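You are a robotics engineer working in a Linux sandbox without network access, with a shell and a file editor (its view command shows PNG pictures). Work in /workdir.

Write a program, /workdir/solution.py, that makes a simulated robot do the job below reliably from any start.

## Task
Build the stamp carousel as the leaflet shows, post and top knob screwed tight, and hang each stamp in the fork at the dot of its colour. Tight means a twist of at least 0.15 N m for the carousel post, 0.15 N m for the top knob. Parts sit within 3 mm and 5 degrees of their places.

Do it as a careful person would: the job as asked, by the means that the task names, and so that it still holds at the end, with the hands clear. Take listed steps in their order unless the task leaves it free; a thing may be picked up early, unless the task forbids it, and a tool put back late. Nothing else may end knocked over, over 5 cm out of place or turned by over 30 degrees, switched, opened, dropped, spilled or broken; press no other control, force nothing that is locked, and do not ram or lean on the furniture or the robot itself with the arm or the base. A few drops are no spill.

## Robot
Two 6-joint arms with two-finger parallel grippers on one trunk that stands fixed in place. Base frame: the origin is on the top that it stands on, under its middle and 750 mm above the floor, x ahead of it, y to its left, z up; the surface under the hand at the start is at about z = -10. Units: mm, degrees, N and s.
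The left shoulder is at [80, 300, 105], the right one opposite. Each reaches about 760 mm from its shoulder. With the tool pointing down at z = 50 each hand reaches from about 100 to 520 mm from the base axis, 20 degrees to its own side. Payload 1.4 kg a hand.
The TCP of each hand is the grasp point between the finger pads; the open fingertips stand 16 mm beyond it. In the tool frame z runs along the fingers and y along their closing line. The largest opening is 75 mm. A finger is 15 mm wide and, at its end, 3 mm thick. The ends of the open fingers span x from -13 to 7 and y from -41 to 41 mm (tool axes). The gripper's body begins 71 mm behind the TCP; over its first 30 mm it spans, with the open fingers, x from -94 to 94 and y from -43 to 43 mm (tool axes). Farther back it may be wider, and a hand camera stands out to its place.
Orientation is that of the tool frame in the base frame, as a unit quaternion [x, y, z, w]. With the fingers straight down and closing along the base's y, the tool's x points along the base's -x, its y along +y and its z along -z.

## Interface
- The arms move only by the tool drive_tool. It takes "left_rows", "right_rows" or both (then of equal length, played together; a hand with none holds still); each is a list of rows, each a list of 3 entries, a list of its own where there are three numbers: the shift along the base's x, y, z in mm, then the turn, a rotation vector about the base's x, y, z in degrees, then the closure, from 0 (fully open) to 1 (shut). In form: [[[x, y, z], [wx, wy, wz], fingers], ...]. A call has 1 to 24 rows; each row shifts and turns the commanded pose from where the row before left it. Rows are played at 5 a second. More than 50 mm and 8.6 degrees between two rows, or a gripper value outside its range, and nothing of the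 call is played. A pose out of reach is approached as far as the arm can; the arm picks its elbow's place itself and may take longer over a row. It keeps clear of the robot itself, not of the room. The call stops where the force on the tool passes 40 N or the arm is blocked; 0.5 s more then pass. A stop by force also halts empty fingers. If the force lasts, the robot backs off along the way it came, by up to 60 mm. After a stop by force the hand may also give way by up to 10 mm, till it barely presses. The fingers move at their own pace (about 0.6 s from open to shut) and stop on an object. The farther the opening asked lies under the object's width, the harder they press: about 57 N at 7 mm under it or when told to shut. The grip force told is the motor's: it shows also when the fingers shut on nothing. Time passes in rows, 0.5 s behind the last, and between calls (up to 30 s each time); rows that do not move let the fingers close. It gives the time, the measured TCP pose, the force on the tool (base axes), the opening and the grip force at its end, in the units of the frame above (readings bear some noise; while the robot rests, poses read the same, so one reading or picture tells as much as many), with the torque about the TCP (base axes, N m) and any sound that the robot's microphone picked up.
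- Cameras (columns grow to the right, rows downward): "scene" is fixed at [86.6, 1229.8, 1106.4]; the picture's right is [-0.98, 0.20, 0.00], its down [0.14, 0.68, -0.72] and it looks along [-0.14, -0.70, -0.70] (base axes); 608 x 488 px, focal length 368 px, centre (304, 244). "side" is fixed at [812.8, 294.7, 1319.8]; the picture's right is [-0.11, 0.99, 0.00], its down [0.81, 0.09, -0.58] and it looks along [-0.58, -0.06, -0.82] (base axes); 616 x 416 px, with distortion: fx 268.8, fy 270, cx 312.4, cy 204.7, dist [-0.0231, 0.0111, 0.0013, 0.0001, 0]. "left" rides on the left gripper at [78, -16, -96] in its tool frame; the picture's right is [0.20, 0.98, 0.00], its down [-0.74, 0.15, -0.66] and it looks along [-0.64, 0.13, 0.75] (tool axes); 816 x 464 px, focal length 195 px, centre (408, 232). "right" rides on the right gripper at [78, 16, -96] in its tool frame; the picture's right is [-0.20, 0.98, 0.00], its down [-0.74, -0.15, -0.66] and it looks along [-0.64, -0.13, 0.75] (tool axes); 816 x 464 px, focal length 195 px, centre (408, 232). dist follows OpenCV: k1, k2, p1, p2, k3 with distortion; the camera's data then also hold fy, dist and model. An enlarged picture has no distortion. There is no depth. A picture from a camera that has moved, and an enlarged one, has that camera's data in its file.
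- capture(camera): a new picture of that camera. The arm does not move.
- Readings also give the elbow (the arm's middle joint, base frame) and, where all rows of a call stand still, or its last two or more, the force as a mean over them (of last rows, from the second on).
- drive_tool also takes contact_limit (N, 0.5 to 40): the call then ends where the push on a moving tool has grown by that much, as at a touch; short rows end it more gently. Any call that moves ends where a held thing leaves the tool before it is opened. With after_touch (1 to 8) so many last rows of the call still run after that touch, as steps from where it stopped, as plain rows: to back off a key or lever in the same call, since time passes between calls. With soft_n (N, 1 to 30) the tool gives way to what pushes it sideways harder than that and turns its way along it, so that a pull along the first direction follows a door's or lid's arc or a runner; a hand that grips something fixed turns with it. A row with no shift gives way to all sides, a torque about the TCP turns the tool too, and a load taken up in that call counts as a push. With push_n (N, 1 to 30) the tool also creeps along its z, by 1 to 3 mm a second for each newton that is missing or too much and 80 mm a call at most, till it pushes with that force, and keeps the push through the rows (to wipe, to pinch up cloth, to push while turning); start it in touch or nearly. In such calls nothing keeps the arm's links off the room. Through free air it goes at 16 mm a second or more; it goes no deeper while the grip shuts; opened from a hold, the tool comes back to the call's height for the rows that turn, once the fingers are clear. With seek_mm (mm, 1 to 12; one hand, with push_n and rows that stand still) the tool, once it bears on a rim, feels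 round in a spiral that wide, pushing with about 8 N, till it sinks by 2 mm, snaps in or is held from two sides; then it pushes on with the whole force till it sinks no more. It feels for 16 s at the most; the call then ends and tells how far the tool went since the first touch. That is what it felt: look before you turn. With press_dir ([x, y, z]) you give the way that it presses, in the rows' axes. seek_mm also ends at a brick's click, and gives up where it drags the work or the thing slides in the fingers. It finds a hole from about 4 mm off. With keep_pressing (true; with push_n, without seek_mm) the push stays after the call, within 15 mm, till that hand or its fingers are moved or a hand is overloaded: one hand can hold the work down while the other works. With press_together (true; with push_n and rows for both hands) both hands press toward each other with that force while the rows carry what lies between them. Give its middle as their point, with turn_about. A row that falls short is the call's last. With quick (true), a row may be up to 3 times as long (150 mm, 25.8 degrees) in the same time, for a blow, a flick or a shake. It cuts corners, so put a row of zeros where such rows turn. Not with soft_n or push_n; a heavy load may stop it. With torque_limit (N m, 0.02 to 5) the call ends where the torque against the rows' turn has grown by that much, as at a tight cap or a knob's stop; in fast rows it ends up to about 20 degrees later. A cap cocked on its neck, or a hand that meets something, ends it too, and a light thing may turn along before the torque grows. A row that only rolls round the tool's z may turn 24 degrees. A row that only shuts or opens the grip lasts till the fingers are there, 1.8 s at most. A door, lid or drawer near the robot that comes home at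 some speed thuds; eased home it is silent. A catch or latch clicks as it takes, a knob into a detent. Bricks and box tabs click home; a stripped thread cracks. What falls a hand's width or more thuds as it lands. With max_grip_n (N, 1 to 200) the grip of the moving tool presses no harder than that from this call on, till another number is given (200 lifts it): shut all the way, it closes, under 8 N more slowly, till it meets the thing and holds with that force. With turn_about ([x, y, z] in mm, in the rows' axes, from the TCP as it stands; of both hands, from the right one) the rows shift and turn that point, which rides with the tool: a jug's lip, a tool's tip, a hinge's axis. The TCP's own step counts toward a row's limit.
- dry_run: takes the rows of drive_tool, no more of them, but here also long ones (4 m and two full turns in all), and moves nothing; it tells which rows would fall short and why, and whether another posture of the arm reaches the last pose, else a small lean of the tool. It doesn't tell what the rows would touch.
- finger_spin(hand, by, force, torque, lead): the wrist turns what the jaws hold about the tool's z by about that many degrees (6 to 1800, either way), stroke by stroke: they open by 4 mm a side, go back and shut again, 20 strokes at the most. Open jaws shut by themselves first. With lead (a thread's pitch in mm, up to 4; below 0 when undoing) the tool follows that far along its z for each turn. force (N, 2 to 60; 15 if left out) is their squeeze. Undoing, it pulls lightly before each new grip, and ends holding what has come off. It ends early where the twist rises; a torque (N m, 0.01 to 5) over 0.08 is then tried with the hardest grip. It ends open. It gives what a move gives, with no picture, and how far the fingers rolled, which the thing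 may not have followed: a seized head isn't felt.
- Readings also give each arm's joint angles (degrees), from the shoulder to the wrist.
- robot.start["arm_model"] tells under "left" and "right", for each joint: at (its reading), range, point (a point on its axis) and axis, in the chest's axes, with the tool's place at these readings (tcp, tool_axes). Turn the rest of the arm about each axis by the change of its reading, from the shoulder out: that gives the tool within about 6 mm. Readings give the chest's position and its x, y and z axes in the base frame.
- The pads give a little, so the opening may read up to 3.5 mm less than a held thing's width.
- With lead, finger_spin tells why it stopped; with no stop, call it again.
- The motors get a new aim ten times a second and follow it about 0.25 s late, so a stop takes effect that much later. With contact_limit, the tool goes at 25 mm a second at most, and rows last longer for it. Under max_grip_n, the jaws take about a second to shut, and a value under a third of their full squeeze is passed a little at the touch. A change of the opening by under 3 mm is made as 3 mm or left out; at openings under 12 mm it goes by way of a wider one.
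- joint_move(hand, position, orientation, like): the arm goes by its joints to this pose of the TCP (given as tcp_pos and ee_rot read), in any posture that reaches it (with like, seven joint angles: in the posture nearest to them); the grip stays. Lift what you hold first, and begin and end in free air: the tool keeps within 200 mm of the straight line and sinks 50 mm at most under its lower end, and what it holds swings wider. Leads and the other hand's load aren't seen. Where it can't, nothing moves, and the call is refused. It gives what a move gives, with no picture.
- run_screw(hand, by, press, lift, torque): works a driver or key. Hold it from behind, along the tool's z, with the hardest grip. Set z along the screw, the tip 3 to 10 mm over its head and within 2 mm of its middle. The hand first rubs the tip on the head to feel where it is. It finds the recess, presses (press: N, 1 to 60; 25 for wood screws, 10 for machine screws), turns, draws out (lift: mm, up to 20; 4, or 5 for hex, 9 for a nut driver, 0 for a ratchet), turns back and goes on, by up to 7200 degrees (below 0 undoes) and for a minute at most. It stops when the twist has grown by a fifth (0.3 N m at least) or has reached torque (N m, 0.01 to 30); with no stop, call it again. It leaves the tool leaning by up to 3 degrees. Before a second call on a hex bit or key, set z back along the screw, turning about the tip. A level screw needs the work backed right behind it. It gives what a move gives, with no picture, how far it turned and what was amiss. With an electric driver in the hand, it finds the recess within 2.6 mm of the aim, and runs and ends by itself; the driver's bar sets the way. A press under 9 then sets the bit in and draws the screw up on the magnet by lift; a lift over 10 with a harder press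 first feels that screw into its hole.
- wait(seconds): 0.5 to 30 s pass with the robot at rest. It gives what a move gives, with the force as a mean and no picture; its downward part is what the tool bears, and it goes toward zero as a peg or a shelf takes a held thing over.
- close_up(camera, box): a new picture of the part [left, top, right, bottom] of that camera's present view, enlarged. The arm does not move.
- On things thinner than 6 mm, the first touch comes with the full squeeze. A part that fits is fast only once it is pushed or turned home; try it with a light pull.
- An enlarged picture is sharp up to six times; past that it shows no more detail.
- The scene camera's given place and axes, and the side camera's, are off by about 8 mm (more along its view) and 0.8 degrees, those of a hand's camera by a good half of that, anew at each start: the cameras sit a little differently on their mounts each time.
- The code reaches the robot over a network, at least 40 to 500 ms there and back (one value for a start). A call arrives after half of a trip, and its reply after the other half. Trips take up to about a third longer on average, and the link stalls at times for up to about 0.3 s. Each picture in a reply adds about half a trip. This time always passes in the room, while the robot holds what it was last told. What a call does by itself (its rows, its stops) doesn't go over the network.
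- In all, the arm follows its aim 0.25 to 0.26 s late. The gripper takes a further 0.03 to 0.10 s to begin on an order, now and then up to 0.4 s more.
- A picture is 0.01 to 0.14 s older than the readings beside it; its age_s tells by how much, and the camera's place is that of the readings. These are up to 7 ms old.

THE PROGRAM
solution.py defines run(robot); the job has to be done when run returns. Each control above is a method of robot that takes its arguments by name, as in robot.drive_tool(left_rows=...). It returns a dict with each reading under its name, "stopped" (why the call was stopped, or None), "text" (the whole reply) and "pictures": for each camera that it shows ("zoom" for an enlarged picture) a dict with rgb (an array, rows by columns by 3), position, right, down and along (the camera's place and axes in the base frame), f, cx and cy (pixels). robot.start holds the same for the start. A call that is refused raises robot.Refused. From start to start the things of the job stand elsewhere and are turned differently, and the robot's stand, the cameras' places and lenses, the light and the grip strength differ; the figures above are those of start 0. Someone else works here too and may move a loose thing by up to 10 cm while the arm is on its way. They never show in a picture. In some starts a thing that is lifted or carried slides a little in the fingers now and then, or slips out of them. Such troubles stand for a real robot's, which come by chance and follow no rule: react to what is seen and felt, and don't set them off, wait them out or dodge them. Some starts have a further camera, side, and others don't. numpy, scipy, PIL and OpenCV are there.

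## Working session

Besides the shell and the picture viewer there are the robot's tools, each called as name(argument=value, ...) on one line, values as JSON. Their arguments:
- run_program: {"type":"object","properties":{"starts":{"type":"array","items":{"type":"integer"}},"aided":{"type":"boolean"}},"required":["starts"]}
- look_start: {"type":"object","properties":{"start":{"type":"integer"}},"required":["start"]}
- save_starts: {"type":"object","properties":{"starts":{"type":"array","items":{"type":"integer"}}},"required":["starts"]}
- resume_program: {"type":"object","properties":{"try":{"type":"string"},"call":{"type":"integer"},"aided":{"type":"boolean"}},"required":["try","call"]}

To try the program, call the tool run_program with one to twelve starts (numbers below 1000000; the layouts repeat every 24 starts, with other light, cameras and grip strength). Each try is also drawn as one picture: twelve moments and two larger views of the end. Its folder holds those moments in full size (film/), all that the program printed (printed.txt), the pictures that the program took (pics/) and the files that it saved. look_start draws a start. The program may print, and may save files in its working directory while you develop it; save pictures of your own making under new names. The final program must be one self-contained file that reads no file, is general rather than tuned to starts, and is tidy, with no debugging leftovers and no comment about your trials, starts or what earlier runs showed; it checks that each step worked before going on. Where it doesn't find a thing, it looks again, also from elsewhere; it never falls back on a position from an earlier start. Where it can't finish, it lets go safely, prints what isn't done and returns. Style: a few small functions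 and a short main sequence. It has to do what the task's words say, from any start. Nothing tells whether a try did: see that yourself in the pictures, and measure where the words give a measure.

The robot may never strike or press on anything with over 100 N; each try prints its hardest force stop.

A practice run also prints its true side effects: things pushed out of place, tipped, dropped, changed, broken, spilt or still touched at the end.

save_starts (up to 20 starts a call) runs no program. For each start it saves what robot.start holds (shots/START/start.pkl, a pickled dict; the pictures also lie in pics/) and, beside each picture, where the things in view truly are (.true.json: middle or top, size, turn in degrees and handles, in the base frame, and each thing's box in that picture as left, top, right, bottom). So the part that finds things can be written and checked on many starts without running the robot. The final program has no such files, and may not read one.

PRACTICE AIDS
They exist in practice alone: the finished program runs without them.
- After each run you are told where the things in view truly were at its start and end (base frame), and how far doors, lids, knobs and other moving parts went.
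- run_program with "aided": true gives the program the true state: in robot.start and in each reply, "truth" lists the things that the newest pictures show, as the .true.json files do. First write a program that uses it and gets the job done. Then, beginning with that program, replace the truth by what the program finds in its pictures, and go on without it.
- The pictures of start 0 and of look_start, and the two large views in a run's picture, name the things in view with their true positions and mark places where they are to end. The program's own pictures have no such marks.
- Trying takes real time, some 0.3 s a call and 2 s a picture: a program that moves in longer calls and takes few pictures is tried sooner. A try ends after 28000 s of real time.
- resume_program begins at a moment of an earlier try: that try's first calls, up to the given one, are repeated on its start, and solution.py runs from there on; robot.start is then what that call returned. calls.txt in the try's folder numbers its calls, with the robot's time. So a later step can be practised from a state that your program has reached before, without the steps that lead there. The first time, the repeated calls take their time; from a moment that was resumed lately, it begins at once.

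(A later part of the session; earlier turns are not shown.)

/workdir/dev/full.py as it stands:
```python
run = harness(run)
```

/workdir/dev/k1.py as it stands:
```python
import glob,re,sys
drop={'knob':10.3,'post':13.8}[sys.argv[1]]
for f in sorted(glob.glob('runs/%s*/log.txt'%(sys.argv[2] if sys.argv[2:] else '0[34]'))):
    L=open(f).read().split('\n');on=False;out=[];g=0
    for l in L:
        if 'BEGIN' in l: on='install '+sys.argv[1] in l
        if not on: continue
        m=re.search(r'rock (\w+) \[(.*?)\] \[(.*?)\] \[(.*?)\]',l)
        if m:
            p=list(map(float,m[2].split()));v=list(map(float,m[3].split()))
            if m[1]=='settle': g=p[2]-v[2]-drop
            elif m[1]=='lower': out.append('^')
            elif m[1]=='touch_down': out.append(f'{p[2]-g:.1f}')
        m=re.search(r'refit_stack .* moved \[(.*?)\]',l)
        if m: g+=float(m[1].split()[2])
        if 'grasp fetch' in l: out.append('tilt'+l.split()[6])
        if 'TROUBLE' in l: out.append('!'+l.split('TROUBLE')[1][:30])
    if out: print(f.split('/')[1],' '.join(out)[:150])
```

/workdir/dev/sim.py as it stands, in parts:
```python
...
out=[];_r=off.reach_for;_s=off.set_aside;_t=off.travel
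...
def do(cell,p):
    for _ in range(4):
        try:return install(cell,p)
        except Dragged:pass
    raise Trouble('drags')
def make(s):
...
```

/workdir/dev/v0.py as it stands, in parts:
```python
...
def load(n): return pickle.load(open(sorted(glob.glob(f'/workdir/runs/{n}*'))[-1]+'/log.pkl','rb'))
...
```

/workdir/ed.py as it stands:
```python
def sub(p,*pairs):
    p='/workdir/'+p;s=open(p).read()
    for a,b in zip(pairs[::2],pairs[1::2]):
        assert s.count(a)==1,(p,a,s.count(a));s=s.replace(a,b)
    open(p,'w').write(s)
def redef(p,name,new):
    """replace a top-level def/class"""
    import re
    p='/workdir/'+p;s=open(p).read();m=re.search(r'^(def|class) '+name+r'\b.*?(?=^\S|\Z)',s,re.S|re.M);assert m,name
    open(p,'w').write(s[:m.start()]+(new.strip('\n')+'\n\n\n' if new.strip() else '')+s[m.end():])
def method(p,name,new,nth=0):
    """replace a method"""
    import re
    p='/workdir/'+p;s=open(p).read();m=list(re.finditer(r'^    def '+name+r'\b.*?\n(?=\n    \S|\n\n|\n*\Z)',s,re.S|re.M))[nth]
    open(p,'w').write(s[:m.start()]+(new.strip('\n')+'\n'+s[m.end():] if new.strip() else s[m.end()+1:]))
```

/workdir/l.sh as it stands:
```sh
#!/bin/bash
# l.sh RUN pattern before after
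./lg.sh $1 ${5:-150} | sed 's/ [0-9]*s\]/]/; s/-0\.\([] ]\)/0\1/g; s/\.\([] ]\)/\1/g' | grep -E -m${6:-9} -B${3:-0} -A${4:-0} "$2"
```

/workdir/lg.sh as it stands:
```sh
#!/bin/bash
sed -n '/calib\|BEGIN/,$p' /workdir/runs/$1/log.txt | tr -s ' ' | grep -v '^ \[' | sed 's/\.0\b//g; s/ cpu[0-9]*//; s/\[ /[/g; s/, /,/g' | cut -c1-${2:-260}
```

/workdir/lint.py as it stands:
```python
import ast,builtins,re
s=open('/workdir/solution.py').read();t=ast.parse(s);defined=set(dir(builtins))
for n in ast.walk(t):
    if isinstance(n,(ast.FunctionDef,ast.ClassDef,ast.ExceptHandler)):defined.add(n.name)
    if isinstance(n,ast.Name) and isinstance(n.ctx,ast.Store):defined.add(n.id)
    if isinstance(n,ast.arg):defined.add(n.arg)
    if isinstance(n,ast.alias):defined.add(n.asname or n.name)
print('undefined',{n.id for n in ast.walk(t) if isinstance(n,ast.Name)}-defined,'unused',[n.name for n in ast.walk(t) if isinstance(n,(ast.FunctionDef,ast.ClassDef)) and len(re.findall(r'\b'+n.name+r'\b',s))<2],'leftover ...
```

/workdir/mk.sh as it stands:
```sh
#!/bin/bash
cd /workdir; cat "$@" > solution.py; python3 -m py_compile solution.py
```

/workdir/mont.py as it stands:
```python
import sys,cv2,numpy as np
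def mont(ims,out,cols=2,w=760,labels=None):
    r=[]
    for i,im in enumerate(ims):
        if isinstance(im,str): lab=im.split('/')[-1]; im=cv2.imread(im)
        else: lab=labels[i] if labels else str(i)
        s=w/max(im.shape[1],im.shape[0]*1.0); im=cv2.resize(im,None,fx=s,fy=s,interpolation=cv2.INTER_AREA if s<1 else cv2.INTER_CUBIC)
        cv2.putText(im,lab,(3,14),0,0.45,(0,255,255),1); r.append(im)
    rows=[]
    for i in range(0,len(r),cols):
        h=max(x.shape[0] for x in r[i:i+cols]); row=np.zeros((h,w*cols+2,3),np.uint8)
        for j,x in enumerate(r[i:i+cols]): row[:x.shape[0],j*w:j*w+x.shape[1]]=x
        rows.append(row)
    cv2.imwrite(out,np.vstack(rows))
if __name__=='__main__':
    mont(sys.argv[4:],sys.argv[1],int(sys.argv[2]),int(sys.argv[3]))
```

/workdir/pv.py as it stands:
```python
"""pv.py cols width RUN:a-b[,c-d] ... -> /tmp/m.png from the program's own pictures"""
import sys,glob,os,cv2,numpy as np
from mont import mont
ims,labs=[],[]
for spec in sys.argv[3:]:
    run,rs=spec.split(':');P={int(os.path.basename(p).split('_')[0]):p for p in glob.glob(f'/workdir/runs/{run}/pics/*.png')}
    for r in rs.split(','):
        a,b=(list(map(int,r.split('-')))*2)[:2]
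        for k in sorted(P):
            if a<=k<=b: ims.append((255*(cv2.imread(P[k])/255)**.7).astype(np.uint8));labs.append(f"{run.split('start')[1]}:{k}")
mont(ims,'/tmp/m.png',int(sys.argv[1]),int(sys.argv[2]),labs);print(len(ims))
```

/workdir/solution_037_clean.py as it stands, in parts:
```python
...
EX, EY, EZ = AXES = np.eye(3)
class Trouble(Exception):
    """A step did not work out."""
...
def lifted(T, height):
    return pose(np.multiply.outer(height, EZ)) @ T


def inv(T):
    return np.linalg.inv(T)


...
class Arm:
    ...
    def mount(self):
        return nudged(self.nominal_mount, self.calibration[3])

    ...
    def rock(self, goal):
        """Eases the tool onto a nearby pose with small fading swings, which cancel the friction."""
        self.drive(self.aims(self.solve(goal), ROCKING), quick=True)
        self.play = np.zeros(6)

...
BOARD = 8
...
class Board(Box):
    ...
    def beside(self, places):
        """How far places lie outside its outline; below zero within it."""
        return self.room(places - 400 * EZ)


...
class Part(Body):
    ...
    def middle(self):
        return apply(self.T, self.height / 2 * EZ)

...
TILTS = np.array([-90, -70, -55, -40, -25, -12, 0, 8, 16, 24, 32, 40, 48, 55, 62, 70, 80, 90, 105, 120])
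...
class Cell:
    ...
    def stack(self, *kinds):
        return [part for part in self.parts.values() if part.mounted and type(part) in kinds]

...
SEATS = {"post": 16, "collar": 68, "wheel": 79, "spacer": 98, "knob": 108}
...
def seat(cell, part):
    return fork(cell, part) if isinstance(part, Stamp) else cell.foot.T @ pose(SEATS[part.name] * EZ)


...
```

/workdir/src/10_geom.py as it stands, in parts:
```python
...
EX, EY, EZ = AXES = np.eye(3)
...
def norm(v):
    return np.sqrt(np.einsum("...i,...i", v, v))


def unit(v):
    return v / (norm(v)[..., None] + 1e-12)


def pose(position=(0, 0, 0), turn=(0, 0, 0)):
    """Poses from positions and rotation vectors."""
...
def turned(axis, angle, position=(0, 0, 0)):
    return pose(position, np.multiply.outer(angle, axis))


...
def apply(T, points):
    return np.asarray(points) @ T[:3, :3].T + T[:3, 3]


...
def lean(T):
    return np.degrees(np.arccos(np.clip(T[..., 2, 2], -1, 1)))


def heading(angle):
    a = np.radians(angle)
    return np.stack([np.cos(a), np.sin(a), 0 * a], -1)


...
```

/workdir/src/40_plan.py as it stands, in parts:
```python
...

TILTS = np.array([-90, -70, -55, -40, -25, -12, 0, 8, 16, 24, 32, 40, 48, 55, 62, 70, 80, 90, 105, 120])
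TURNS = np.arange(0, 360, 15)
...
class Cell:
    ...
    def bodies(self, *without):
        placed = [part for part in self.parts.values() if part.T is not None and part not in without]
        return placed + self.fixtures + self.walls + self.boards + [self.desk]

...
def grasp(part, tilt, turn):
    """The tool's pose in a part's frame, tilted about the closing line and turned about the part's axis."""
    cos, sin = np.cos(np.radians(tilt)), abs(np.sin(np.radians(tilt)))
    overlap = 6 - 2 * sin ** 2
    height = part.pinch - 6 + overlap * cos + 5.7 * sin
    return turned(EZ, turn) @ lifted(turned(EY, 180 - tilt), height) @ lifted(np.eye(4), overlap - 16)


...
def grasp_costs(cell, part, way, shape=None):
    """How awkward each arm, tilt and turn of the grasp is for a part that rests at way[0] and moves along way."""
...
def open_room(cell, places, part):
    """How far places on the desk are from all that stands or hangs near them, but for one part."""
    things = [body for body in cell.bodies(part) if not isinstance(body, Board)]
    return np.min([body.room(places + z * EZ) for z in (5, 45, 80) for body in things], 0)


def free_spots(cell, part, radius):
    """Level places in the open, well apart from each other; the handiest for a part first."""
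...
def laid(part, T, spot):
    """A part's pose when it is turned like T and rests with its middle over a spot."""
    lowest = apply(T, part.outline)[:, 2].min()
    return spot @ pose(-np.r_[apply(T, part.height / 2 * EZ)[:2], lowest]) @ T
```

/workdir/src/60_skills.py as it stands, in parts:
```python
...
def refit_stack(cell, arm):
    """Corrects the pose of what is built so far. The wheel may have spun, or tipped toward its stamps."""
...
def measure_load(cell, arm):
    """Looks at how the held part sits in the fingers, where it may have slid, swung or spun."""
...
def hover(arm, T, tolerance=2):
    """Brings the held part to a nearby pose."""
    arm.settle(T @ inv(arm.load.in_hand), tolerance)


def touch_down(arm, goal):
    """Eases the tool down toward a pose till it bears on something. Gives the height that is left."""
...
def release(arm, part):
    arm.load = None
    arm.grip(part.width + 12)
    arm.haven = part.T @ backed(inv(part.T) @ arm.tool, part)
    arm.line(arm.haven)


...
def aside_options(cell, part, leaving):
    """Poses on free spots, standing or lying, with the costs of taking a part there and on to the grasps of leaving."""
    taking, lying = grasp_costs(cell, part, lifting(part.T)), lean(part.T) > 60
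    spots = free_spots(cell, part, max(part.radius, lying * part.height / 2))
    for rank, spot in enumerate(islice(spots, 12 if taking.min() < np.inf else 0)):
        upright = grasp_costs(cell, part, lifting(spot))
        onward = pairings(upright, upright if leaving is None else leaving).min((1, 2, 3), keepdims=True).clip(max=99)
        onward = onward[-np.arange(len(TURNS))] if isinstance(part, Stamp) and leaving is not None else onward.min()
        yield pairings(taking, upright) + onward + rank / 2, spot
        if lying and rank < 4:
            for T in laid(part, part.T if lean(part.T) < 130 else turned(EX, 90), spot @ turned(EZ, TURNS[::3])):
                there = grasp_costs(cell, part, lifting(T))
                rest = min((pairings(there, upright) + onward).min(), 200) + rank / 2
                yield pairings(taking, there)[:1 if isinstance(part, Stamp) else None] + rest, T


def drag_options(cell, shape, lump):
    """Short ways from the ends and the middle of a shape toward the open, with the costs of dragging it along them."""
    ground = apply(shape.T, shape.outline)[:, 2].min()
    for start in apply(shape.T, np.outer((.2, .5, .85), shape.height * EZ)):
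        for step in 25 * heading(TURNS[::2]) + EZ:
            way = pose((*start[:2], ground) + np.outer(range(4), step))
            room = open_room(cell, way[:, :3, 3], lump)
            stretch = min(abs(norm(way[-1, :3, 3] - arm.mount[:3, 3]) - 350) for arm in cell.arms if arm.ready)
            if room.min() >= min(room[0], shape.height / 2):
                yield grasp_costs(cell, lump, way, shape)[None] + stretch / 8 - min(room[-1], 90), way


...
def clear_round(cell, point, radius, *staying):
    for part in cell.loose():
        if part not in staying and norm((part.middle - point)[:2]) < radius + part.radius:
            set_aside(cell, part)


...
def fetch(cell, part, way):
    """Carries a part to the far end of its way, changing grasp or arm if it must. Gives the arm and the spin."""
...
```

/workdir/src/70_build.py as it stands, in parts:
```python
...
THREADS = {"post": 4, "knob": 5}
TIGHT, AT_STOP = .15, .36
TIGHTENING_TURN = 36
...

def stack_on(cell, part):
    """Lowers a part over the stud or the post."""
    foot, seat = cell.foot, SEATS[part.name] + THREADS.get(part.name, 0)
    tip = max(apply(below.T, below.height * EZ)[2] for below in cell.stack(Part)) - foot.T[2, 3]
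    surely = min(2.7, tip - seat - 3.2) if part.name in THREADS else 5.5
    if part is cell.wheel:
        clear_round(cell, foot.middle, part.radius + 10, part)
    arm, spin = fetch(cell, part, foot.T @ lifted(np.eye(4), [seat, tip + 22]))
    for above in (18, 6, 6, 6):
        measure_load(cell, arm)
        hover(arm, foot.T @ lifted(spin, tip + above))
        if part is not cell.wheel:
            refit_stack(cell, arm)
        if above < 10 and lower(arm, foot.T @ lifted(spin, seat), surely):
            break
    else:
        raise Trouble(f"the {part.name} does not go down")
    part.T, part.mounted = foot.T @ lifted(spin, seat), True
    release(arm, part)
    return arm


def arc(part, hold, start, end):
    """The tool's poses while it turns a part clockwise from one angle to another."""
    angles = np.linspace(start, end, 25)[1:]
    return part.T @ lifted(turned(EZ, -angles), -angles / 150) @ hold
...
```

```bash
cd /workdir && python3 - <<'E'
from ed import *
sub('src/40_plan.py','TILTS = np.array([-90, -70, -55, -40, -25, -12, 0, 8, 16, 24, 32, 40, 48, 55, 62, 70, 80, 90, 105, 120])',
 'TILTS = np.array([-90, -70, -55, -40, -25, -12, 0, 8, 16, 24, 32, 40, 48, 55, 62, 70, 80, 90, 105, 120,\n                  132, 140, 148, 165, 180])',
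 'height = part.pinch - 6 + overlap * cos + 5.7 * sin','height = part.pinch + overlap * cos - np.sign(cos) * (6 - 5.7 * sin)')
sub('src/60_skills.py','''        if lying and rank < 4:
            for T in laid(part, part.T if lean(part.T) < 130 else turned(EX, 90), spot @ turned(EZ, TURNS[::3])):
''','''        for level in levels * (rank < 4):
            for T in laid(part, level, spot @ turned(EZ, TURNS[::3])):
''','''    spots = free_spots(cell, part, max(part.radius, lying * part.height / 2))
    for rank''','''    levels = [part.T] * lying + [turned(EX, 98)] * (lean(part.T) > 130)
    spots = free_spots(cell, part, max(part.radius, lying * part.height / 2))
    for rank''',
'''            room = open_room(cell, way[:, :3, 3], lump)
            stretch = min(abs(norm(way[-1, :3, 3] - arm.mount[:3, 3]) - 350) for arm in cell.arms if arm.ready)
''','''            kerbs = [board.beside(places) for board in cell.boards if ground < BOARD / 2]
            room = np.min([open_room(cell, places, lump), -cell.desk.beside(places) - 60, *kerbs], 0)
            stretch = min(abs(norm(places[-1] - arm.mount[:3, 3]) - 350) for arm in cell.arms if arm.ready)
''','''            way = pose((*start[:2], ground) + np.outer(range(4), step))
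''','''            places = (*start[:2], ground) + np.outer(range(4), step)
''','''                yield grasp_costs(cell, lump, way, shape)[None] + stretch / 8 - min(room[-1], 90), way''',
'''                way = pose(places)
                yield grasp_costs(cell, lump, way, shape)[None] + stretch / 8 - min(room[-1], 90), way''')
E
grep -n "def lean" -A3 src/10_geom.py; nproc
cat > dev/n1.py <<'E'
from sim import *
import sim
_p=off.put_down
def pd(cell,arm,T):
    p=arm.load;_p(cell,arm,T);out.append(f'>{lean(T):.0f}')
    if 92<lean(T)<115 and p.name=='knob':
        ax=unit(np.cross(EZ,T[:3,2]));p.T=laid(p,turned(ax,90-lean(T))@T,pose((*p.middle[:2],apply(T,p.outline)[:,2].min())))
off.put_down=pd;off.feel_tip=lambda *a:3.2
s=int(sys.argv[1]);rng=np.random.default_rng(s)
for k in range(int(sys.argv[2])):
    cell=make(s);t0=time.time()
    try: clear_round(cell,cell.foot.middle,99,*[cell.parts[n] for n in SEATS])
    except Exception as e: print(s,'skip',e);break
    out.clear()
    for n in list(SEATS)[:-1]:
        p=cell.parts[n];p.T,p.mounted=seat(cell,p),True
    p=cell.parts['knob'];p.T=None
    while 1:
        at=cell.foot.T[:3,3]+(rng.uniform(30,60)*heading(rng.uniform(0,360))+83*EZ if k%2==0 else rng.uniform(85,190)*heading(rng.uniform(0,360)))
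        if k%2==0:break
        b=min(x.beside(at) for x in cell.boards);at[2]=8*(b<0)
        if not -5<b<15 and min(x.room(at+10*EZ) for x in cell.bodies() if not isinstance(x,Board))>16:break
    p.T=laid(p,turned(EZ,rng.uniform(0,360))@turned(EX,rng.choice([178,172])),pose(at))
    try:do(cell,p)
    except Trouble as e:out.append(f'!!{e}')
    print(s,'wheel' if k%2==0 else 'desk',round(norm((at-cell.foot.T[:3,3])[:2])),''.join(out),f'{time.time()-t0:.0f}s',flush=True)
E
cd dev; for s in 0 5 3 8 13 19 21 1; do OMP_NUM_THREADS=1 python3 n1.py $s 4 > /tmp/n$s.txt 2>&1 & done; wait; for s in 0 5 3 8 13 19 21 1; do tail -4 /tmp/n$s.txt; done
```

```text
85:def lean(T):
86-    return np.degrees(np.arccos(np.clip(T[..., 2, 2], -1, 1)))
87-
88-
2
0 skip can't multiply sequence by non-int of type 'numpy.bool'
5 skip can't multiply sequence by non-int of type 'numpy.bool'
  File "/workdir/src/60_skills.py", line 144, in aside_options
    levels = [part.T] * lying + [turned(EX, 98)] * (lean(part.T) > 130)
             ~~~~~~~~~^~~~~~~
TypeError: can't multiply sequence by non-int of type 'numpy.bool'
  File "/workdir/src/60_skills.py", line 144, in aside_options
    levels = [part.T] * lying + [turned(EX, 98)] * (lean(part.T) > 130)
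             ~~~~~~~~~^~~~~~~
TypeError: can't multiply sequence by non-int of type 'numpy.bool'
13 skip can't multiply sequence by non-int of type 'numpy.bool'
  File "/workdir/src/60_skills.py", line 144, in aside_options
    levels = [part.T] * lying + [turned(EX, 98)] * (lean(part.T) > 130)
             ~~~~~~~~~^~~~~~~
TypeError: can't multiply sequence by non-int of type 'numpy.bool'
21 skip can't multiply sequence by non-int of type 'numpy.bool'
1 skip can't multiply sequence by non-int of type 'numpy.bool'
```

```bash
cd /workdir && python3 - <<'E'
from ed import *
sub('src/60_skills.py','levels = [part.T] * lying + [turned(EX, 98)] * (lean(part.T) > 130)','attitudes = [part.T, turned(EX, 98)] if lean(part.T) > 130 else [part.T]',
'for level in levels * (rank < 4):','for attitude in attitudes if lying and rank < 4 else []:','laid(part, level,','laid(part, attitude,')
E
cd dev; for s in 0 5 3 8 13 19; do OMP_NUM_THREADS=1 timeout 560 python3 n1.py $s 4 > /tmp/n$s.txt 2>&1 & done; wait; for s in 0 5 3 8 13 19; do tail -4 /tmp/n$s.txt; done
```

```text
The knob is tightened with 0.40 N m.
0 wheel 52 (knoDRAG[-65 -38](knoL140>98)(knoL80>90)L48L0 21s
The knob is tightened with 0.40 N m.
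0 desk 85 (knoDRAG[75  0](knoL165>172)(knoL140>98)(knoL80>90)L55L0 18s
The knob is tightened with 0.40 N m.
5 wheel 31 (knoDRAG[75  0](knoR148>98)L55R16 11s
The knob is tightened with 0.40 N m.
5 desk 110 (knoDRAG[-65  37](knoR165>172)(knoR140>98)L48R16 11s
3 desk 95 (knoL132>172)(knoL132>98)L48L24 26s
The knob is tightened with 0.40 N m.
3 wheel 35 (knoDRAG[-38 -65](knoL132>98)(knoL90>90)L48L24 19s
3 desk 139 (knoDRAG[ 0 75](knoDRAG[38 65](knoDRAG[65 38](knoDRAG[38 65]!!drags 24s
8 desk 176 (knoL132>98)L70L0 14s
The knob is tightened with 0.40 N m.
8 wheel 41 (knoL140>98)L70L0 12s
8 desk 105 (knoDRAG[  0 -75](knoDRAG[38 65](knoDRAG[-38 -65](knoDRAG[38 65]!!drags 22s
The knob is tightened with 0.40 N m.
13 wheel 30 (knoDRAG[-65 -38](knoDRAG[-38 -65](knoL132>98)(knoL90>90)L48L24 26s
The knob is tightened with 0.40 N m.
13 desk 170 (knoDRAG[-38  65](knoDRAG[-65  38](knoDRAG[-65  38](knoL140>98)(knoL80>90)L48L24 30s
The knob is tightened with 0.40 N m.
19 wheel 43 (knoR148>98)L48R0 14s
The knob is tightened with 0.40 N m.
19 desk 150 (knoR148>98)L48R0 14s
```

```bash
cd /workdir && python3 - <<'E'
from ed import *
sub('src/40_plan.py','- np.sign(cos) * (6 - 5.7 * sin)','- np.where(cos < 0, -.35, 1) * (6 - 5.7 * sin)')
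E
cd dev; for s in 0 5 3 8 13 19; do OMP_NUM_THREADS=1 timeout 560 python3 n1.py $s 6 > /tmp/n$s.txt 2>&1 & done; wait; for s in 0 5 3 8 13 19; do grep -v tightened /tmp/n$s.txt | tail -6; done
```

```text
0 wheel 49 (knoL148>178)(knoL140>98)(knoL80>90)L48L0 23s
0 desk 170 (knoL140>98)L62L0 10s
0 wheel 52 (knoL148>178)(knoL140>98)(knoL80>90)L55L0 21s
0 desk 85 (knoDRAG[75  0](knoL140>172)(knoL140>172)(knoL140>172)(knoL140>172)!!no way to bring the knob to its place 35s
0 wheel 52 (knoL165>178)(knoL140>98)(knoL80>90)L48L0 16s
0 desk 116 (knoDRAG!!no grasp within reach 9s
5 wheel 54 (knoR140>98)L48R16 19s
5 desk 91 (knoR148>178)(knoR140>98)L48R16 32s
5 wheel 31 (knoR180>178)(knoL140>98)(knoR-90>90)R48R16 38s
5 desk 110 (knoR165>172)(knoL132>98)(knoR-90>90)R55R16 28s
5 wheel 57 (knoL132>98)(knoR-70>90)L-40R16 10s
5 desk 156 (knoR148>178)(knoR140>98)L48R16 9s
3 wheel 33 (knoDRAG[ 0 75](knoL120>98)(knoL80>90)L48L24 20s
3 desk 95 (knoL132>172)(knoL132>172)(knoL132>172)(knoL132>172)!!no way to bring the knob to its place 39s
3 wheel 35 (knoL165>178)(knoL140>98)(knoL80>90)L48L24 22s
3 desk 139 (knoL140>178)(knoL140>178)(knoL140>178)(knoL140>178)!!no way to bring the knob to its place 25s
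3 wheel 52 (knoL165>178)(knoL140>98)(knoL105>90)L48L24 10s
3 desk 158 (knoL148>98)(knoL80>90)L48L24 6s
8 wheel 40 (knoL165>172)(knoL148>98)(knoL80>90)L48L0 19s
8 desk 176 (knoL132>98)L70L0 13s
8 wheel 41 (knoL132>98)L70L0 12s
8 desk 105 (knoL165>178)(knoL140>98)(knoL90>90)L48L0 19s
8 wheel 38 (knoL165>178)(knoL140>98)L70L0 20s
8 desk 181 (knoL140>98)(knoL90>90)L48L0 12s
13 wheel 56 (knoL132>98)(knoL105>90)L48L24 14s
13 desk 93 (knoDRAG!!no grasp within reach 8s
13 wheel 30 (knoDRAG[-65 -38](knoL148>172)(knoL132>98)(knoL80>90)L48L24 27s
13 desk 170 (knoL140>98)(knoL105>90)L48L24 13s
13 wheel 55 (knoL132>98)(knoL80>90)L48L24 15s
13 desk 170 (knoL165>178)(knoL140>98)(knoL80>90)L48L24 21s
19 wheel 43 (knoR165>172)(knoL132>98)R55R0 27s
19 desk 118 (knoR180>178)(knoL140>98)R62R0 26s
19 wheel 43 (knoR132>98)(knoL-55>90)R55R0 23s
19 desk 150 (knoR148>172)(knoL140>98)(knoL90>90)L62R0 33s
19 wheel 49 (knoR132>98)L48R0 8s
19 desk 165 (knoR148>98)L48R0 6s
```

```bash
cd /workdir && python3 - <<'E'
from ed import *
sub('src/60_skills.py','turned(EX, 98)','turned(EX, 106)')
E
cd dev; for s in 0 21 3 1 13 6; do OMP_NUM_THREADS=1 timeout 560 python3 n1.py $s 6 > /tmp/n$s.txt 2>&1 & done; wait; for s in 0 21 3 1 13 6; do grep -v tightened /tmp/n$s.txt | tail -6; done
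```

```text
0 wheel 49 (knoL148>106)(knoL80>90)L48L0 16s
0 desk 170 (knoL140>106)L62L0 10s
0 wheel 52 (knoL148>106)(knoL80>90)L48L0 16s
0 desk 85 (knoDRAG[75  0](knoL140>106)(knoL80>90)L48L0 21s
0 wheel 52 (knoL165>178)(knoL140>106)(knoL80>90)L48L0 22s
0 desk 116 (knoDRAG!!no grasp within reach 15s
21 wheel 53 (knoL165>178)(knoL140>106)(knoL105>90)L48L24 25s
21 desk 151 (knoL165>178)(knoL140>106)(knoL105>90)L48L24 18s
21 wheel 33 (knoDRAG[-65 -38](knoL165>172)(knoL132>106)(knoL105>90)L48L24 29s
21 desk 156 (knoL180>178)(knoL140>106)(knoL90>90)L48L24 19s
21 wheel 56 (knoL165>178)(knoL140>106)(knoL80>90)L48L24 18s
21 desk 185 (knoL140>106)(knoL90>90)L48L24 7s
3 wheel 33 (knoDRAG[ 0 75](knoL120>106)(knoL80>90)L48L24 20s
3 desk 95 (knoL132>106)L48L24 19s
3 wheel 35 (knoL165>178)(knoL140>106)(knoL80>90)L48L24 22s
3 desk 139 (knoL140>178)(knoL140>178)(knoL140>178)(knoL140>178)!!no way to bring the knob to its place 32s
3 wheel 52 (knoL165>178)(knoL140>106)(knoL105>90)L48L24 14s
3 desk 158 (knoL148>106)(knoL80>90)L48L24 8s
1 wheel 45 (knoR148>106)L48R16 17s
1 desk 118 (knoR140>106)L55R16 18s
1 wheel 42 (knoR132>106)L48R16 17s
1 desk 168 (knoL132>106)(knoL90>90)L55R16 25s
1 wheel 34 (knoR148>106)L48R16 16s
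1 desk 164 (knoL140>106)(knoL90>90)L55R16 19s
13 wheel 56 (knoL132>106)(knoL105>90)L48L24 14s
13 desk 93 (knoDRAG!!no grasp within reach 8s
13 wheel 30 (knoDRAG[-65 -38](knoL148>172)(knoL132>106)(knoL90>90)L48L24 28s
13 desk 170 (knoL140>106)(knoL105>90)L48L24 13s
13 wheel 55 (knoL132>106)(knoL90>90)L48L24 15s
13 desk 170 (knoL165>178)(knoL140>106)(knoL80>90)L48L24 23s
6 wheel 46 (knoL132>106)(knoR-90>90)L48R40 22s
6 desk 156 (knoL140>106)(knoR-90>90)L48R40 21s
6 wheel 34 (knoL148>106)(knoL90>90)L48R40 20s
6 desk 188 (knoDRAG[ 38 -65](knoR140>106)(knoR90>90)R55R40 22s
6 wheel 31 (knoL148>106)(knoR-90>90)L48R40 19s
6 desk 151 (knoL148>106)(knoL90>90)L48R40 11s
```

```bash
cd /workdir && python3 - <<'E'
from ed import *
sub('src/60_skills.py','.min(), 200) + rank / 2','.min(), 110 + lean(T)) + rank / 2')
redef('src/60_skills.py','lower','''
def lower(arm, T, margin=2.7):
    """Lowers the held part, hopping round in a spiral while it is caught. Tells whether it rests at the pose."""
    goal = T @ inv(arm.load.in_hand)
    left = touch_down(arm, goal)
    for hop in range(1, 14):
        if left < margin:
            break
        aside = pose(hop ** .5 * heading(137.5 * hop)) @ goal
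        arm.rock(lifted(aside, left + 2))
        left = touch_down(arm, aside)
    return -1.5 * margin < left < margin


def feel_tip(arm, T):
    """Rests the held part on a stud, to either side of its bore. Gives how far over the pose it then stands."""
    heights = []
    for aside in T @ inv(arm.load.in_hand) @ pose([5.5 * EY, -5.5 * EY]):
        arm.rock(lifted(aside, 9))
        heights.append(touch_down(arm, aside))
        arm.rock(lifted(aside, heights[-1] + 4))
    return max(heights)
''')
redef('src/70_build.py','stack_on','''
def stack_on(cell, part):
    """Lowers a part over the stud or the post. The knob sinks so little that only touch can tell it."""
    foot, seat = cell.foot, SEATS[part.name] + THREADS.get(part.name, 0)
    tip = max(apply(below.T, below.height * EZ)[2] for below in cell.stack(Part)) - foot.T[2, 3]
    if part is cell.wheel:
        clear_round(cell, foot.middle, part.radius + 10, part)
    arm, spin = fetch(cell, part, foot.T @ lifted(np.eye(4), [seat, tip + 22]))
    for above in (18, 6, 6, 6):
        measure_load(cell, arm)
        hover(arm, foot.T @ lifted(spin, tip + above))
        if part is not cell.wheel:
            refit_stack(cell, arm)
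        goal = foot.T @ lifted(spin, seat)
        if above < 10 and part.name == "knob":
            goal = lifted(goal, feel_tip(arm, goal) - KNOB_DROP)
            hover(arm, lifted(goal, KNOB_DROP + 3))
        if above < 10 and lower(arm, goal, MARGINS.get(part.name, 5.5)):
            break
    else:
        raise Trouble(f"the {part.name} does not go down")
    part.T, part.mounted = foot.T @ lifted(spin, seat), True
    release(arm, part)
    return arm
''')
sub('src/70_build.py','TIGHT, AT_STOP','KNOB_DROP = 3.2\nMARGINS = {"post": 2.7, "knob": KNOB_DROP / 2}\nTIGHT, AT_STOP')
E
python3 dev/k1.py post | cut -c1-110 | tail -32
```

```text
031_start0 7.9 7.4 tilt55 5.7 0.8 0.4
031_start11 7.3 6.6 tilt55 8.5 8.1 ^ 8.0 ^ 7.7 ^ 0.3 -0.6
031_start14 ! stopped in row 10 (left hand) 6.4 1.3 tilt55 7.9 4.2 -0.3 -0.6
031_start15 tilt55 3.6 0.7
031_start17 tilt-55 10.0 9.8 ^ 5.0 1.9 1.7
031_start2 13.3 ^ 12.4 ^ 11.9 ^ 13.2 ^ 12.9 ^ 12.3 ^ 12.9 ^ 12.5 tilt16 6.3 0.7 0.3
031_start20 tilt16 5.9 0.4 0.0
031_start21 tilt32 9.4 8.9 ^ 9.1 ^ 9.0 ^ 8.9 ^ 9.0 ^ 8.5 ^ 8.8 ^ 8.5 8.9 8.6 ^ 8.8 ^ 8.6 ^ 8.8 ^ 1.3 0.4
031_start22 tilt32 6.1 0.6 0.2
031_start3 tilt40 6.7 1.8 1.6
031_start6 tilt16 3.8 1.4
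031_start9 tilt-55 9.7 9.6 ^ 2.1 1.3
034_start29 tilt16 7.0 1.0 0.6
034_start31 tilt24 6.7 1.6 1.3
034_start32 tilt16 8.4 8.1 ^ 3.0 0.2
034_start36 tilt24 9.0 8.8 ^ 2.5 1.1
034_start37 ! stopped in row 6 (left hand): 6.5 5.2 tilt55 7.0 0.9 0.2
034_start42 tilt24 5.9 0.8 0.2
034_start43 tilt16 6.7 0.2 -0.2
034_start47 tilt24 5.5 0.4 0.2
034_start49 tilt-40 6.8 1.6 1.3
034_start52 tilt24 6.3 1.7 1.3
036_start229 7.1 6.2 tilt55 8.5 8.1 ^ 2.7 0.3
036_start230 6.4 5.9 tilt55 4.4 0.8 0.3
036_start231 tilt-55 6.9 1.0 0.6
036_start233 tilt-55 6.3 1.2 0.8
036_start234 tilt24 6.3 1.3 0.9
036_start235 tilt16 7.6 1.0 0.6
036_start236 tilt16 5.0 0.3 0.1
036_start237 tilt32 8.8 8.6 ^ 4.3 1.0 0.7
036_start238 tilt32 5.8 2.0 1.5
036_start26 ! no grasp within reach ['build ! no grasp within reach ['attem ! no grasp within reach ['attem ! 
```

```bash
cd /workdir && python3 - <<'E'
from ed import *
redef('src/60_skills.py','feel_tip','')
sub('src/70_build.py','KNOB_DROP = 3.2\nMARGINS = {"post": 2.7, "knob": KNOB_DROP / 2}\n','')
redef('src/70_build.py','stack_on','''
def feel_tip(arm, T):
    """Rests the held part on a tip, to either side of its bore. Gives how far over the pose it then stands."""
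    heights = []
    for aside in T @ inv(arm.load.in_hand) @ pose([5.5 * EY, -5.5 * EY]):
        arm.rock(lifted(aside, 9))
        heights.append(touch_down(arm, aside))
        arm.rock(lifted(aside, heights[-1] + 5))
    return max(heights)


def slip_over(arm, T, overlap):
    """Lowers the held part over a tip; by touch where it sinks too little to tell by eye."""
    if overlap < 5:
        T = lifted(T, feel_tip(arm, T) - overlap)
        hover(arm, lifted(T, overlap + 3))
    return lower(arm, T, min(5.5, overlap / 2))


def stack_on(cell, part):
    """Puts a part over the stud or the post."""
    foot, seat = cell.foot, SEATS[part.name] + THREADS.get(part.name, 0)
    tip = max(apply(below.T, below.height * EZ)[2] for below in cell.stack(Part)) - foot.T[2, 3]
    if part is cell.wheel:
        clear_round(cell, foot.middle, part.radius + 10, part)
    arm, spin = fetch(cell, part, foot.T @ lifted(np.eye(4), [seat, tip + 22]))
    for above in (18, 6, 6, 6):
        measure_load(cell, arm)
        hover(arm, foot.T @ lifted(spin, tip + above))
        if part is not cell.wheel:
            refit_stack(cell, arm)
        if above < 10 and slip_over(arm, foot.T @ lifted(spin, seat), tip - seat - 1):
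            break
    else:
        raise Trouble(f"the {part.name} does not go down")
    part.T, part.mounted = foot.T @ lifted(spin, seat), True
    release(arm, part)
    return arm
''')
E
python3 dev/res.py 034_start43:install:knob:yellow 034_start43:recover:knob:yellow; python3 lint.py 2>&1 | tail -3
```

```text
034_start43 329 863.2
034_start43 371 1017.3
undefined set() unused ['__getattr__'] leftovers ['pickle', 'open(', 'truth', 'truth', 'truth', 'open(', 'truth', 'truth', 'imwrite', 'open(', 'open(', 'open(']
```

resume_program(try="034_start43", call=329, aided=true)

```text
start 43: the program ran to its end; ended at 1410 s after 156 calls; force stops 0; side effects: none; picture: runs/041_start43/film.png
truly, at the start (base frame, mm): carousel foot middle [255.0, -125.0, 7.0], turned 123.0 degrees; brass collar middle [162.0, 61.0, 6.0], turned -92.0 degrees; red urgent stamp middle [319.0, -400.0, 23.0], turned 4.0 degrees; blue copy stamp middle [263.0, -287.0, 31.0], turned -27.0 degrees; green paid stamp middle [364.0, -348.0, 31.0], turned -85.0 degrees; yellow draft stamp middle [178.0, -287.0, 31.0], turned -85.0 degrees; purple filed stamp middle [244.0, -358.0, 31.0], turned -85.0 degrees; white sent stamp middle [381.0, -245.0, 31.0], turned 77.0 degrees; orange void stamp middle [204.0, -447.0, 4.0], turned -161.0 degrees; black checked stamp middle [322.0, -253.0, 31.0], turned 21.0 degrees; stamp wheel middle [296.0, 155.0, 10.0], turned -92.0 degrees; nylon spacer middle [157.0, 149.0, 6.0], turned -39.0 degrees; carousel post middle [379.0, 44.0, 52.0], turned -92.0 degrees; top knob middle [147.0, 228.0, 13.0], turned 127.0 degrees; stamp board middle [271.0, -317.0, -3.0], turned -85.0 degrees; carousel parts board middle [270.0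, 137.0, 2.0], turned -92.0 degrees
truly, at the end (base frame, mm): carousel foot middle [255.0, -129.0, 7.0], turned 117.0 degrees; red urgent stamp middle [319.0, -400.0, 23.0], turned 4.0 degrees; blue copy stamp middle [263.0, -287.0, 31.0], turned -27.0 degrees; green paid stamp middle [364.0, -348.0, 31.0], turned -85.0 degrees; yellow draft stamp middle [178.0, -287.0, 31.0], turned -85.0 degrees; purple filed stamp middle [244.0, -358.0, 31.0], turned -85.0 degrees; white sent stamp middle [381.0, -245.0, 31.0], turned 77.0 degrees; orange void stamp middle [204.0, -447.0, 4.0], turned -161.0 degrees; black checked stamp middle [322.0, -253.0, 31.0], turned 21.0 degrees; stamp wheel middle [255.0, -129.0, 82.0], turned -106.0 degrees; nylon spacer middle [255.0, -129.0, 96.0], turned -84.0 degrees; carousel post middle [255.0, -129.0, 60.0], turned -97.0 degrees; top knob middle [255.0, -129.0, 114.0], turned 32.0 degrees; stamp board middle [271.0, -317.0, -3.0], turned -85.0 degrees; carousel parts board middle [270.0, 137.0, 2.0], turned -92.0 degrees; carousel leaflet middle [533.0, -72.0, 126.0], turned -93.0 degrees
The knob is tightened with 0.41 N m.
```

resume_program(try="034_start43", call=371, aided=true)

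```text
start 43: the program ran to its end; ended at 1807 s after 308 calls; force stops 0; side effects: none; picture: runs/042_start43/film.png
truly, at the start (base frame, mm): carousel foot middle [255.0, -125.0, 7.0], turned 123.0 degrees; brass collar middle [162.0, 61.0, 6.0], turned -92.0 degrees; red urgent stamp middle [319.0, -400.0, 23.0], turned 4.0 degrees; blue copy stamp middle [263.0, -287.0, 31.0], turned -27.0 degrees; green paid stamp middle [364.0, -348.0, 31.0], turned -85.0 degrees; yellow draft stamp middle [178.0, -287.0, 31.0], turned -85.0 degrees; purple filed stamp middle [244.0, -358.0, 31.0], turned -85.0 degrees; white sent stamp middle [381.0, -245.0, 31.0], turned 77.0 degrees; orange void stamp middle [204.0, -447.0, 4.0], turned -161.0 degrees; black checked stamp middle [322.0, -253.0, 31.0], turned 21.0 degrees; stamp wheel middle [296.0, 155.0, 10.0], turned -92.0 degrees; nylon spacer middle [157.0, 149.0, 6.0], turned -39.0 degrees; carousel post middle [379.0, 44.0, 52.0], turned -92.0 degrees; top knob middle [147.0, 228.0, 13.0], turned 127.0 degrees; stamp board middle [271.0, -317.0, -3.0], turned -85.0 degrees; carousel parts board middle [270.0, 137.0, 2.0], turned -92.0 degrees
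truly, at the end (base frame, mm): carousel foot middle [255.0, -126.0, 7.0], turned 123.0 degrees; red urgent stamp middle [319.0, -400.0, 23.0], turned 4.0 degrees; blue copy stamp middle [263.0, -287.0, 31.0], turned -27.0 degrees; green paid stamp middle [364.0, -348.0, 31.0], turned -85.0 degrees; yellow draft stamp middle [178.0, -287.0, 31.0], turned -85.0 degrees; purple filed stamp middle [244.0, -358.0, 31.0], turned -85.0 degrees; white sent stamp middle [381.0, -245.0, 31.0], turned 77.0 degrees; orange void stamp middle [204.0, -447.0, 4.0], turned -161.0 degrees; black checked stamp middle [322.0, -253.0, 31.0], turned 21.0 degrees; stamp wheel middle [255.0, -126.0, 82.0], turned -105.0 degrees; nylon spacer middle [255.0, -126.0, 96.0], turned -83.0 degrees; carousel post middle [255.0, -126.0, 60.0], turned -91.0 degrees; top knob middle [255.0, -126.0, 114.0], turned 5.0 degrees; stamp board middle [271.0, -317.0, -3.0], turned -85.0 degrees; carousel parts board middle [271.0, 138.0, 2.0], turned -91.0 degrees; carousel leaflet middle [533.0, -72.0, 126.0], turned -93.0 degrees
Setback with the knob: the knob is not where it was
The knob is tightened with 0.42 N m.
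```

```bash
cd /workdir && python3 dev/k1.py knob 04; ./l.sh 041_start43 'rock feel_tip' 6 26 150 1; grep -E "grasp|TROUBLE|examine knob \[|measure_load|refit knob" runs/042_start43/log.txt | sed 's/ \+/ /g; s/ [0-9]*s cpu[0-9]*//' | cut -c1-150
```

```text
041_start43 tilt48 4.7 4.3 4.6 4.3 7.2 7.1 ^ 7.3 ^ 7.3 ^ 7.3 ^ 7.3 ^ 7.1 7.0 ^ 7.0 ^ 6.8 ^ 6.7 ^ 6.9 ^ 7.0 6.7 ^ 6.6 ^ 4.4 4.2
042_start43 4.0 3.6 ! the knob is not where it was  tilt24 4.2 3.9 4.0 3.7 4.5 4.2
[14] #4 measure_load knob 0.71 at [254.7 -125.7 141.6] lean 0.7 moved [-1.2 -0.4 0.3 0.7 0.1 -0.4] err [-1 -1 3] y-0 t1
[15] rock settle [247.4 -125.8 164.1] [-0.3 0.6 0.1 0.1 -0.1 0.1] [2 1 0] 28.5
[16] #5 refit_stack wheel 0.83 at [252.9 -123.7 81.6] lean 0.4 moved [-1.1 -0.7 -0.5 -0.2 0.2 -0.3] err [-1 1 2] y-0 t0
[17] #6 measure_load knob 0.75 at [254.1 -121.9 138.5] lean 0.6 moved [0.1 -0.1 0.4 0.3 -0.2 -0.1] err [-3 0 3] y-0 t1
[19] rock settle [246.3 -127.6 149.7] [-0.6 -0.6 -1.8 -0.1 0.2 -0.1] [0 -1 -1] 28.5
[20] #7 refit_stack wheel 0.85 at [253.1 -123.7 81.8] lean 0.3 moved [0.1 0 0.2 0 0 0 ] err [-1 0 2] y-0 t0
[21] rock feel_tip [244.4 -122.8 150.8] [0.2 -0.4 0.4 -0.1 0 -0.1] [-1 1 0] 28.5
[22] rock touch_down [245.3 -121.6 146.1] [1.1 0.9 2.3 0.3 -0.4 -0.1] [0 1 -2] 28.5
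[23] rock touch_down [247.5 -120.1 145.7] [3.4 2.4 6.7 1.1 -1.1 -0.2] [0 -1 0] 28.5
[24] rock feel_tip [244.5 -122.2 151.1] [0.3 0.2 0.3 0.2 -0.3 0.1] [0 -2 0] 28.5
[25] rock feel_tip [249.9 -132.3 150.6] [0.3 -0.4 0.2 0 0 0.2] [-1 -1 -2] 28.5
[26] rock touch_down [251 -131.3 146 ] [1.3 0.7 2.4 0.3 -0.4 0 ] [0 0 0] 28.5
[27] rock touch_down [253 -129 145.7] [3.4 2.9 6.7 1.1 -1 0.1] [0 -2 1] 28.5
[28] rock feel_tip [249.6 -132.5 151.4] [-0.1 -0.5 0.7 0 -0.1 0.1] [1 0 -1] 28.5
[30] rock settle [247.5 -126.7 150.2] [0.5 0.5 1.5 0 0.1 0 ] [0 0 0] 28.5
[31] rock touch_down [248.3 -126.1 145.6] [1.4 1.2 2.4 0.4 -0.4 0 ] [0 0 -1] 28.3
[32] rock touch_down [250 -124.4 145.5] [3.1 2.9 6.9 1.3 -1.3 0 ] [0 -2 2] 28.3
[33] rock lower [245.4 -126.9 146.1] [-0.8 -0.4 -1.4 -0.1 0 0.3] [-2 -2 -3] 28.3
[34] rock touch_down [248.6 -124.3 145.7] [2.4 2.3 6.6 1.3 -1.3 0.1] [1 -2 0] 28.3
[35] rock lower [247.5 -128.8 148.5] [0.5 -0.1 0.8 0.2 -0.3 0.1] [-1 0 0] 28.3
[36] rock touch_down [249 -126.8 145.7] [2 1.9 4.3 0.7 -0.9 0 ] [-1 0 0] 28.3
[37] rock lower [248.3 -125.6 148.1] [0.3 0.2 0.4 0.1 -0.1 0.2] [2 0 0] 28.3
[38] rock touch_down [250.6 -123.8 145.7] [2.6 2 4.6 0.8 -0.8 -0.3] [0 1 1] 28.5
[39] rock lower [245 -128.4 147.5] [0.1 -0.8 -0.2 0 0.1 0.1] [0 -1 -1] 28.5
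[40] rock touch_down [247.7 -125.3 145.7] [2.7 2.3 5.1 1 -1.1 0 ] [0 0 0] 28.5
[41] rock lower [249.1 -128.1 149.4] [0.3 0.3 1.7 0.3 -0.2 0.2] [0 0 0] 28.5
[42] rock touch_down [250.3 -127.1 145.5] [1.5 1.3 3.2 0.5 -0.6 -0.1] [0 1 1] 28.5
[43] rock touch_down [252.2 -126.4 145.4] [3.4 2 6.9 1.3 -1.3 -0.2] [0 2 1] 28.5
[44] rock lower [246.9 -123.8 148.2] [0.6 1 0.8 0.1 -0.3 0.2] [3 1 1] 28.5
[45] rock touch_down [248.7 -123.2 145.4] [2.4 1.6 4.2 0.5 -0.9 0 ] [-1 -2 0] 28.5
[46] rock lower [245.7 -128.5 147.5] [0 1.1 0.1 0 0.1 0.2] [1 -1 -1] 28.5
[47] rock touch_down [248.3 -127.5 145.2] [2.6 2.1 4.8 1.1 -1 -0.2] [-1 2 2] 28.5
[48] rock lower [249.6 -126.4 146.8] [0 -0.2 -0.5 0 0.1 0.1] [0 -1 -1] 28.5
[73] examine knob [ 288. -122. 90.] off 5.0 FOUND err [-1. 2. 3.] y0 t180 lean 179 votes []
[73] grasp set_aside left 140 150 cost 297
[76] #10 refit knob 0.71 at [ 288.4 -124.1 106.7] lean 178.7 moved [-1.2 0.4 -4.3 -0.8 -0.5 0.1] err [-2. 2. -2.] y0 t180
[84] #11 measure_load knob 0.69 at [ 288.8 -125.8 138.2] lean 177.8 moved [-0.7 -1. 3.6 1.9 2.2 2.5] err [-3. 2. 4.] y0 t180
[87] #12 measure_load knob 0.58 at [261.9 57.8 55.9] lean 105.1 moved [ 0.7 -0.7 -0.2 -0.2 -0.8 -0.9] err [0. 2. 2.] y0 t105
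[94] #13 refit knob 0.46 at [264.5 65.3 27.1] lean 110.6 moved [ 3. 6.8 -1.5 3.3 3.2 -2.4] err [ 4. -1. 2.] y-0 t62
[94] grasp set_aside right -70 330 cost 248
[97] #14 refit knob 0.38 at [259.2 70.3 29.1] lean 106.4 moved [-5.2 5. 2. -3.1 -2.9 0.1] err [-1. 3. 5.] y-0 t62
[97] TROUBLE the knob is not where it was ['stack_on', 'fetch', 'set_aside', 'pick', 'clasp', 'reach_for', 'refit']
[166] examine knob [271. 59. 20.] off 2.0 FOUND err [-0. 3. 2.] y0 t62 lean 62 votes []
[166] grasp fetch right 24 270 cost 13
[169] #24 refit knob 0.69 at [256.9 68.2 15.1] lean 63.3 moved [-3.4 -0.1 -1.8 0.8 1. 0.4] err [-3. 3. -0.] y0 t62
[175] #25 measure_load knob 0.58 at [258.2 65.6 44.7] lean 62.8 moved [ 1.8 -1.8 0.2 -0.6 -0.1 -0.9] err [-0. 1. 0.] y0 t62
[177] #26 measure_load knob 0.58 at [ 253.1 -124.4 143.6] lean 0.4 moved [-0.4 -0.1 0.2 -0.6 0.5 0.3] err [-0. 2. 2.] y0 t1
[180] #28 measure_load knob 0.56 at [ 252.9 -124.1 138.5] lean 0.1 moved [-0. 0.1 0.3 -0. 0.1 0. ] err [-0. 2. 2.] y0 t2
[197] grasp screw right 0 330 cost -8
```

```bash
cd /workdir && cat runs/038_start314/printed.txt; ls runs/038_start314/pics | grep png | sort -n | awk -F_ '$1>60 && $1<260' | sed 's/_zoom.png/z/; s/.png//' | tr '\n' ' '
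```

```text
Setback with the post: the carousel is not where it was
The post is tightened with 0.32 N m.
The knob is tightened with 0.58 N m.
Setback with the green stamp: the green stamp does not sit right
Setback with the purple stamp: the purple stamp faces the other way
The carousel is built and all stamps hang.
061z 062z 065_right 066z 069_right 070z 072_right 073z 076_right 077z 078z 083z 087z 090z 094z 097z 101z 103z 106z 109z 111z 114z 116z 119z 121z 124z 126z 129z 133z 137z 140z 143z 145z 148z 151z 155z 157z 160z 162z 166z 169z 172z 175z 179z 182z 185z 188z 191z 194z 202z 205z 208z 215z 223z 227_left 229z 233_right 235z 237z 238z 240z 241z 243z 244z 248_left 250_left 253_left 256_right 258_right 
```

```bash
cd /workdir && python3 pv.py 4 400 038_start314:76,194,202,205,208,215,223,227
```

```text
8
```

View /tmp/m.png

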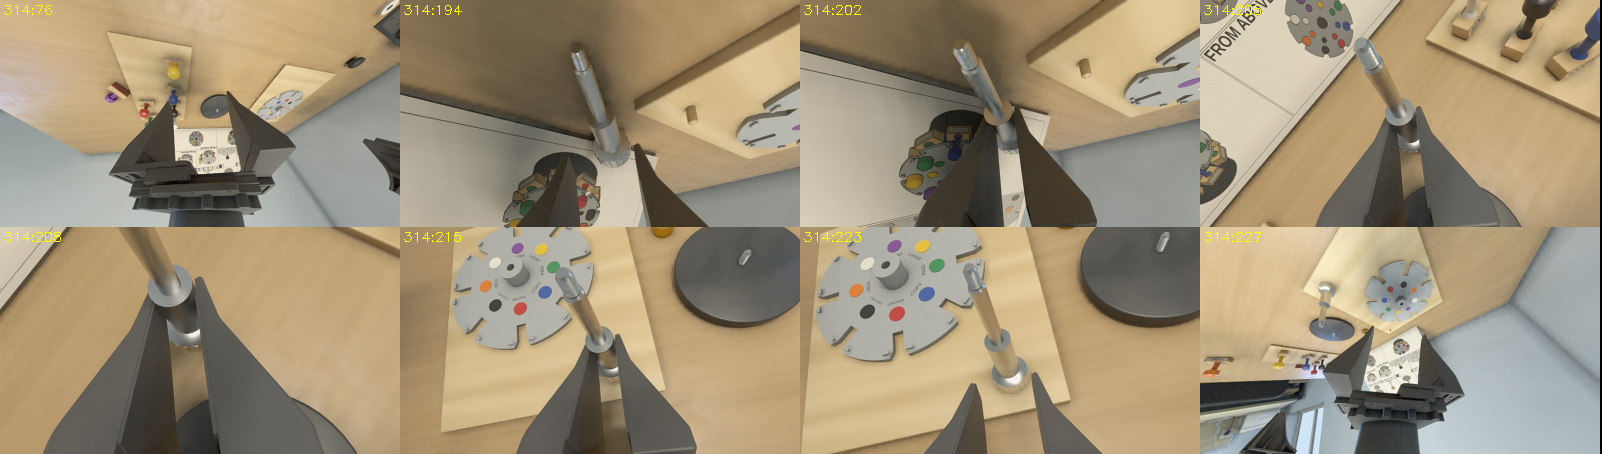

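```bash
cd /workdir
cp -r src src_bak43; ./mk.sh src/*.py; python3 lint.py; ./mk.sh src/*.py dev/rec.py dev/aid.py dev/full.py
```

```text
undefined set() unused ['run'] leftovers []
```

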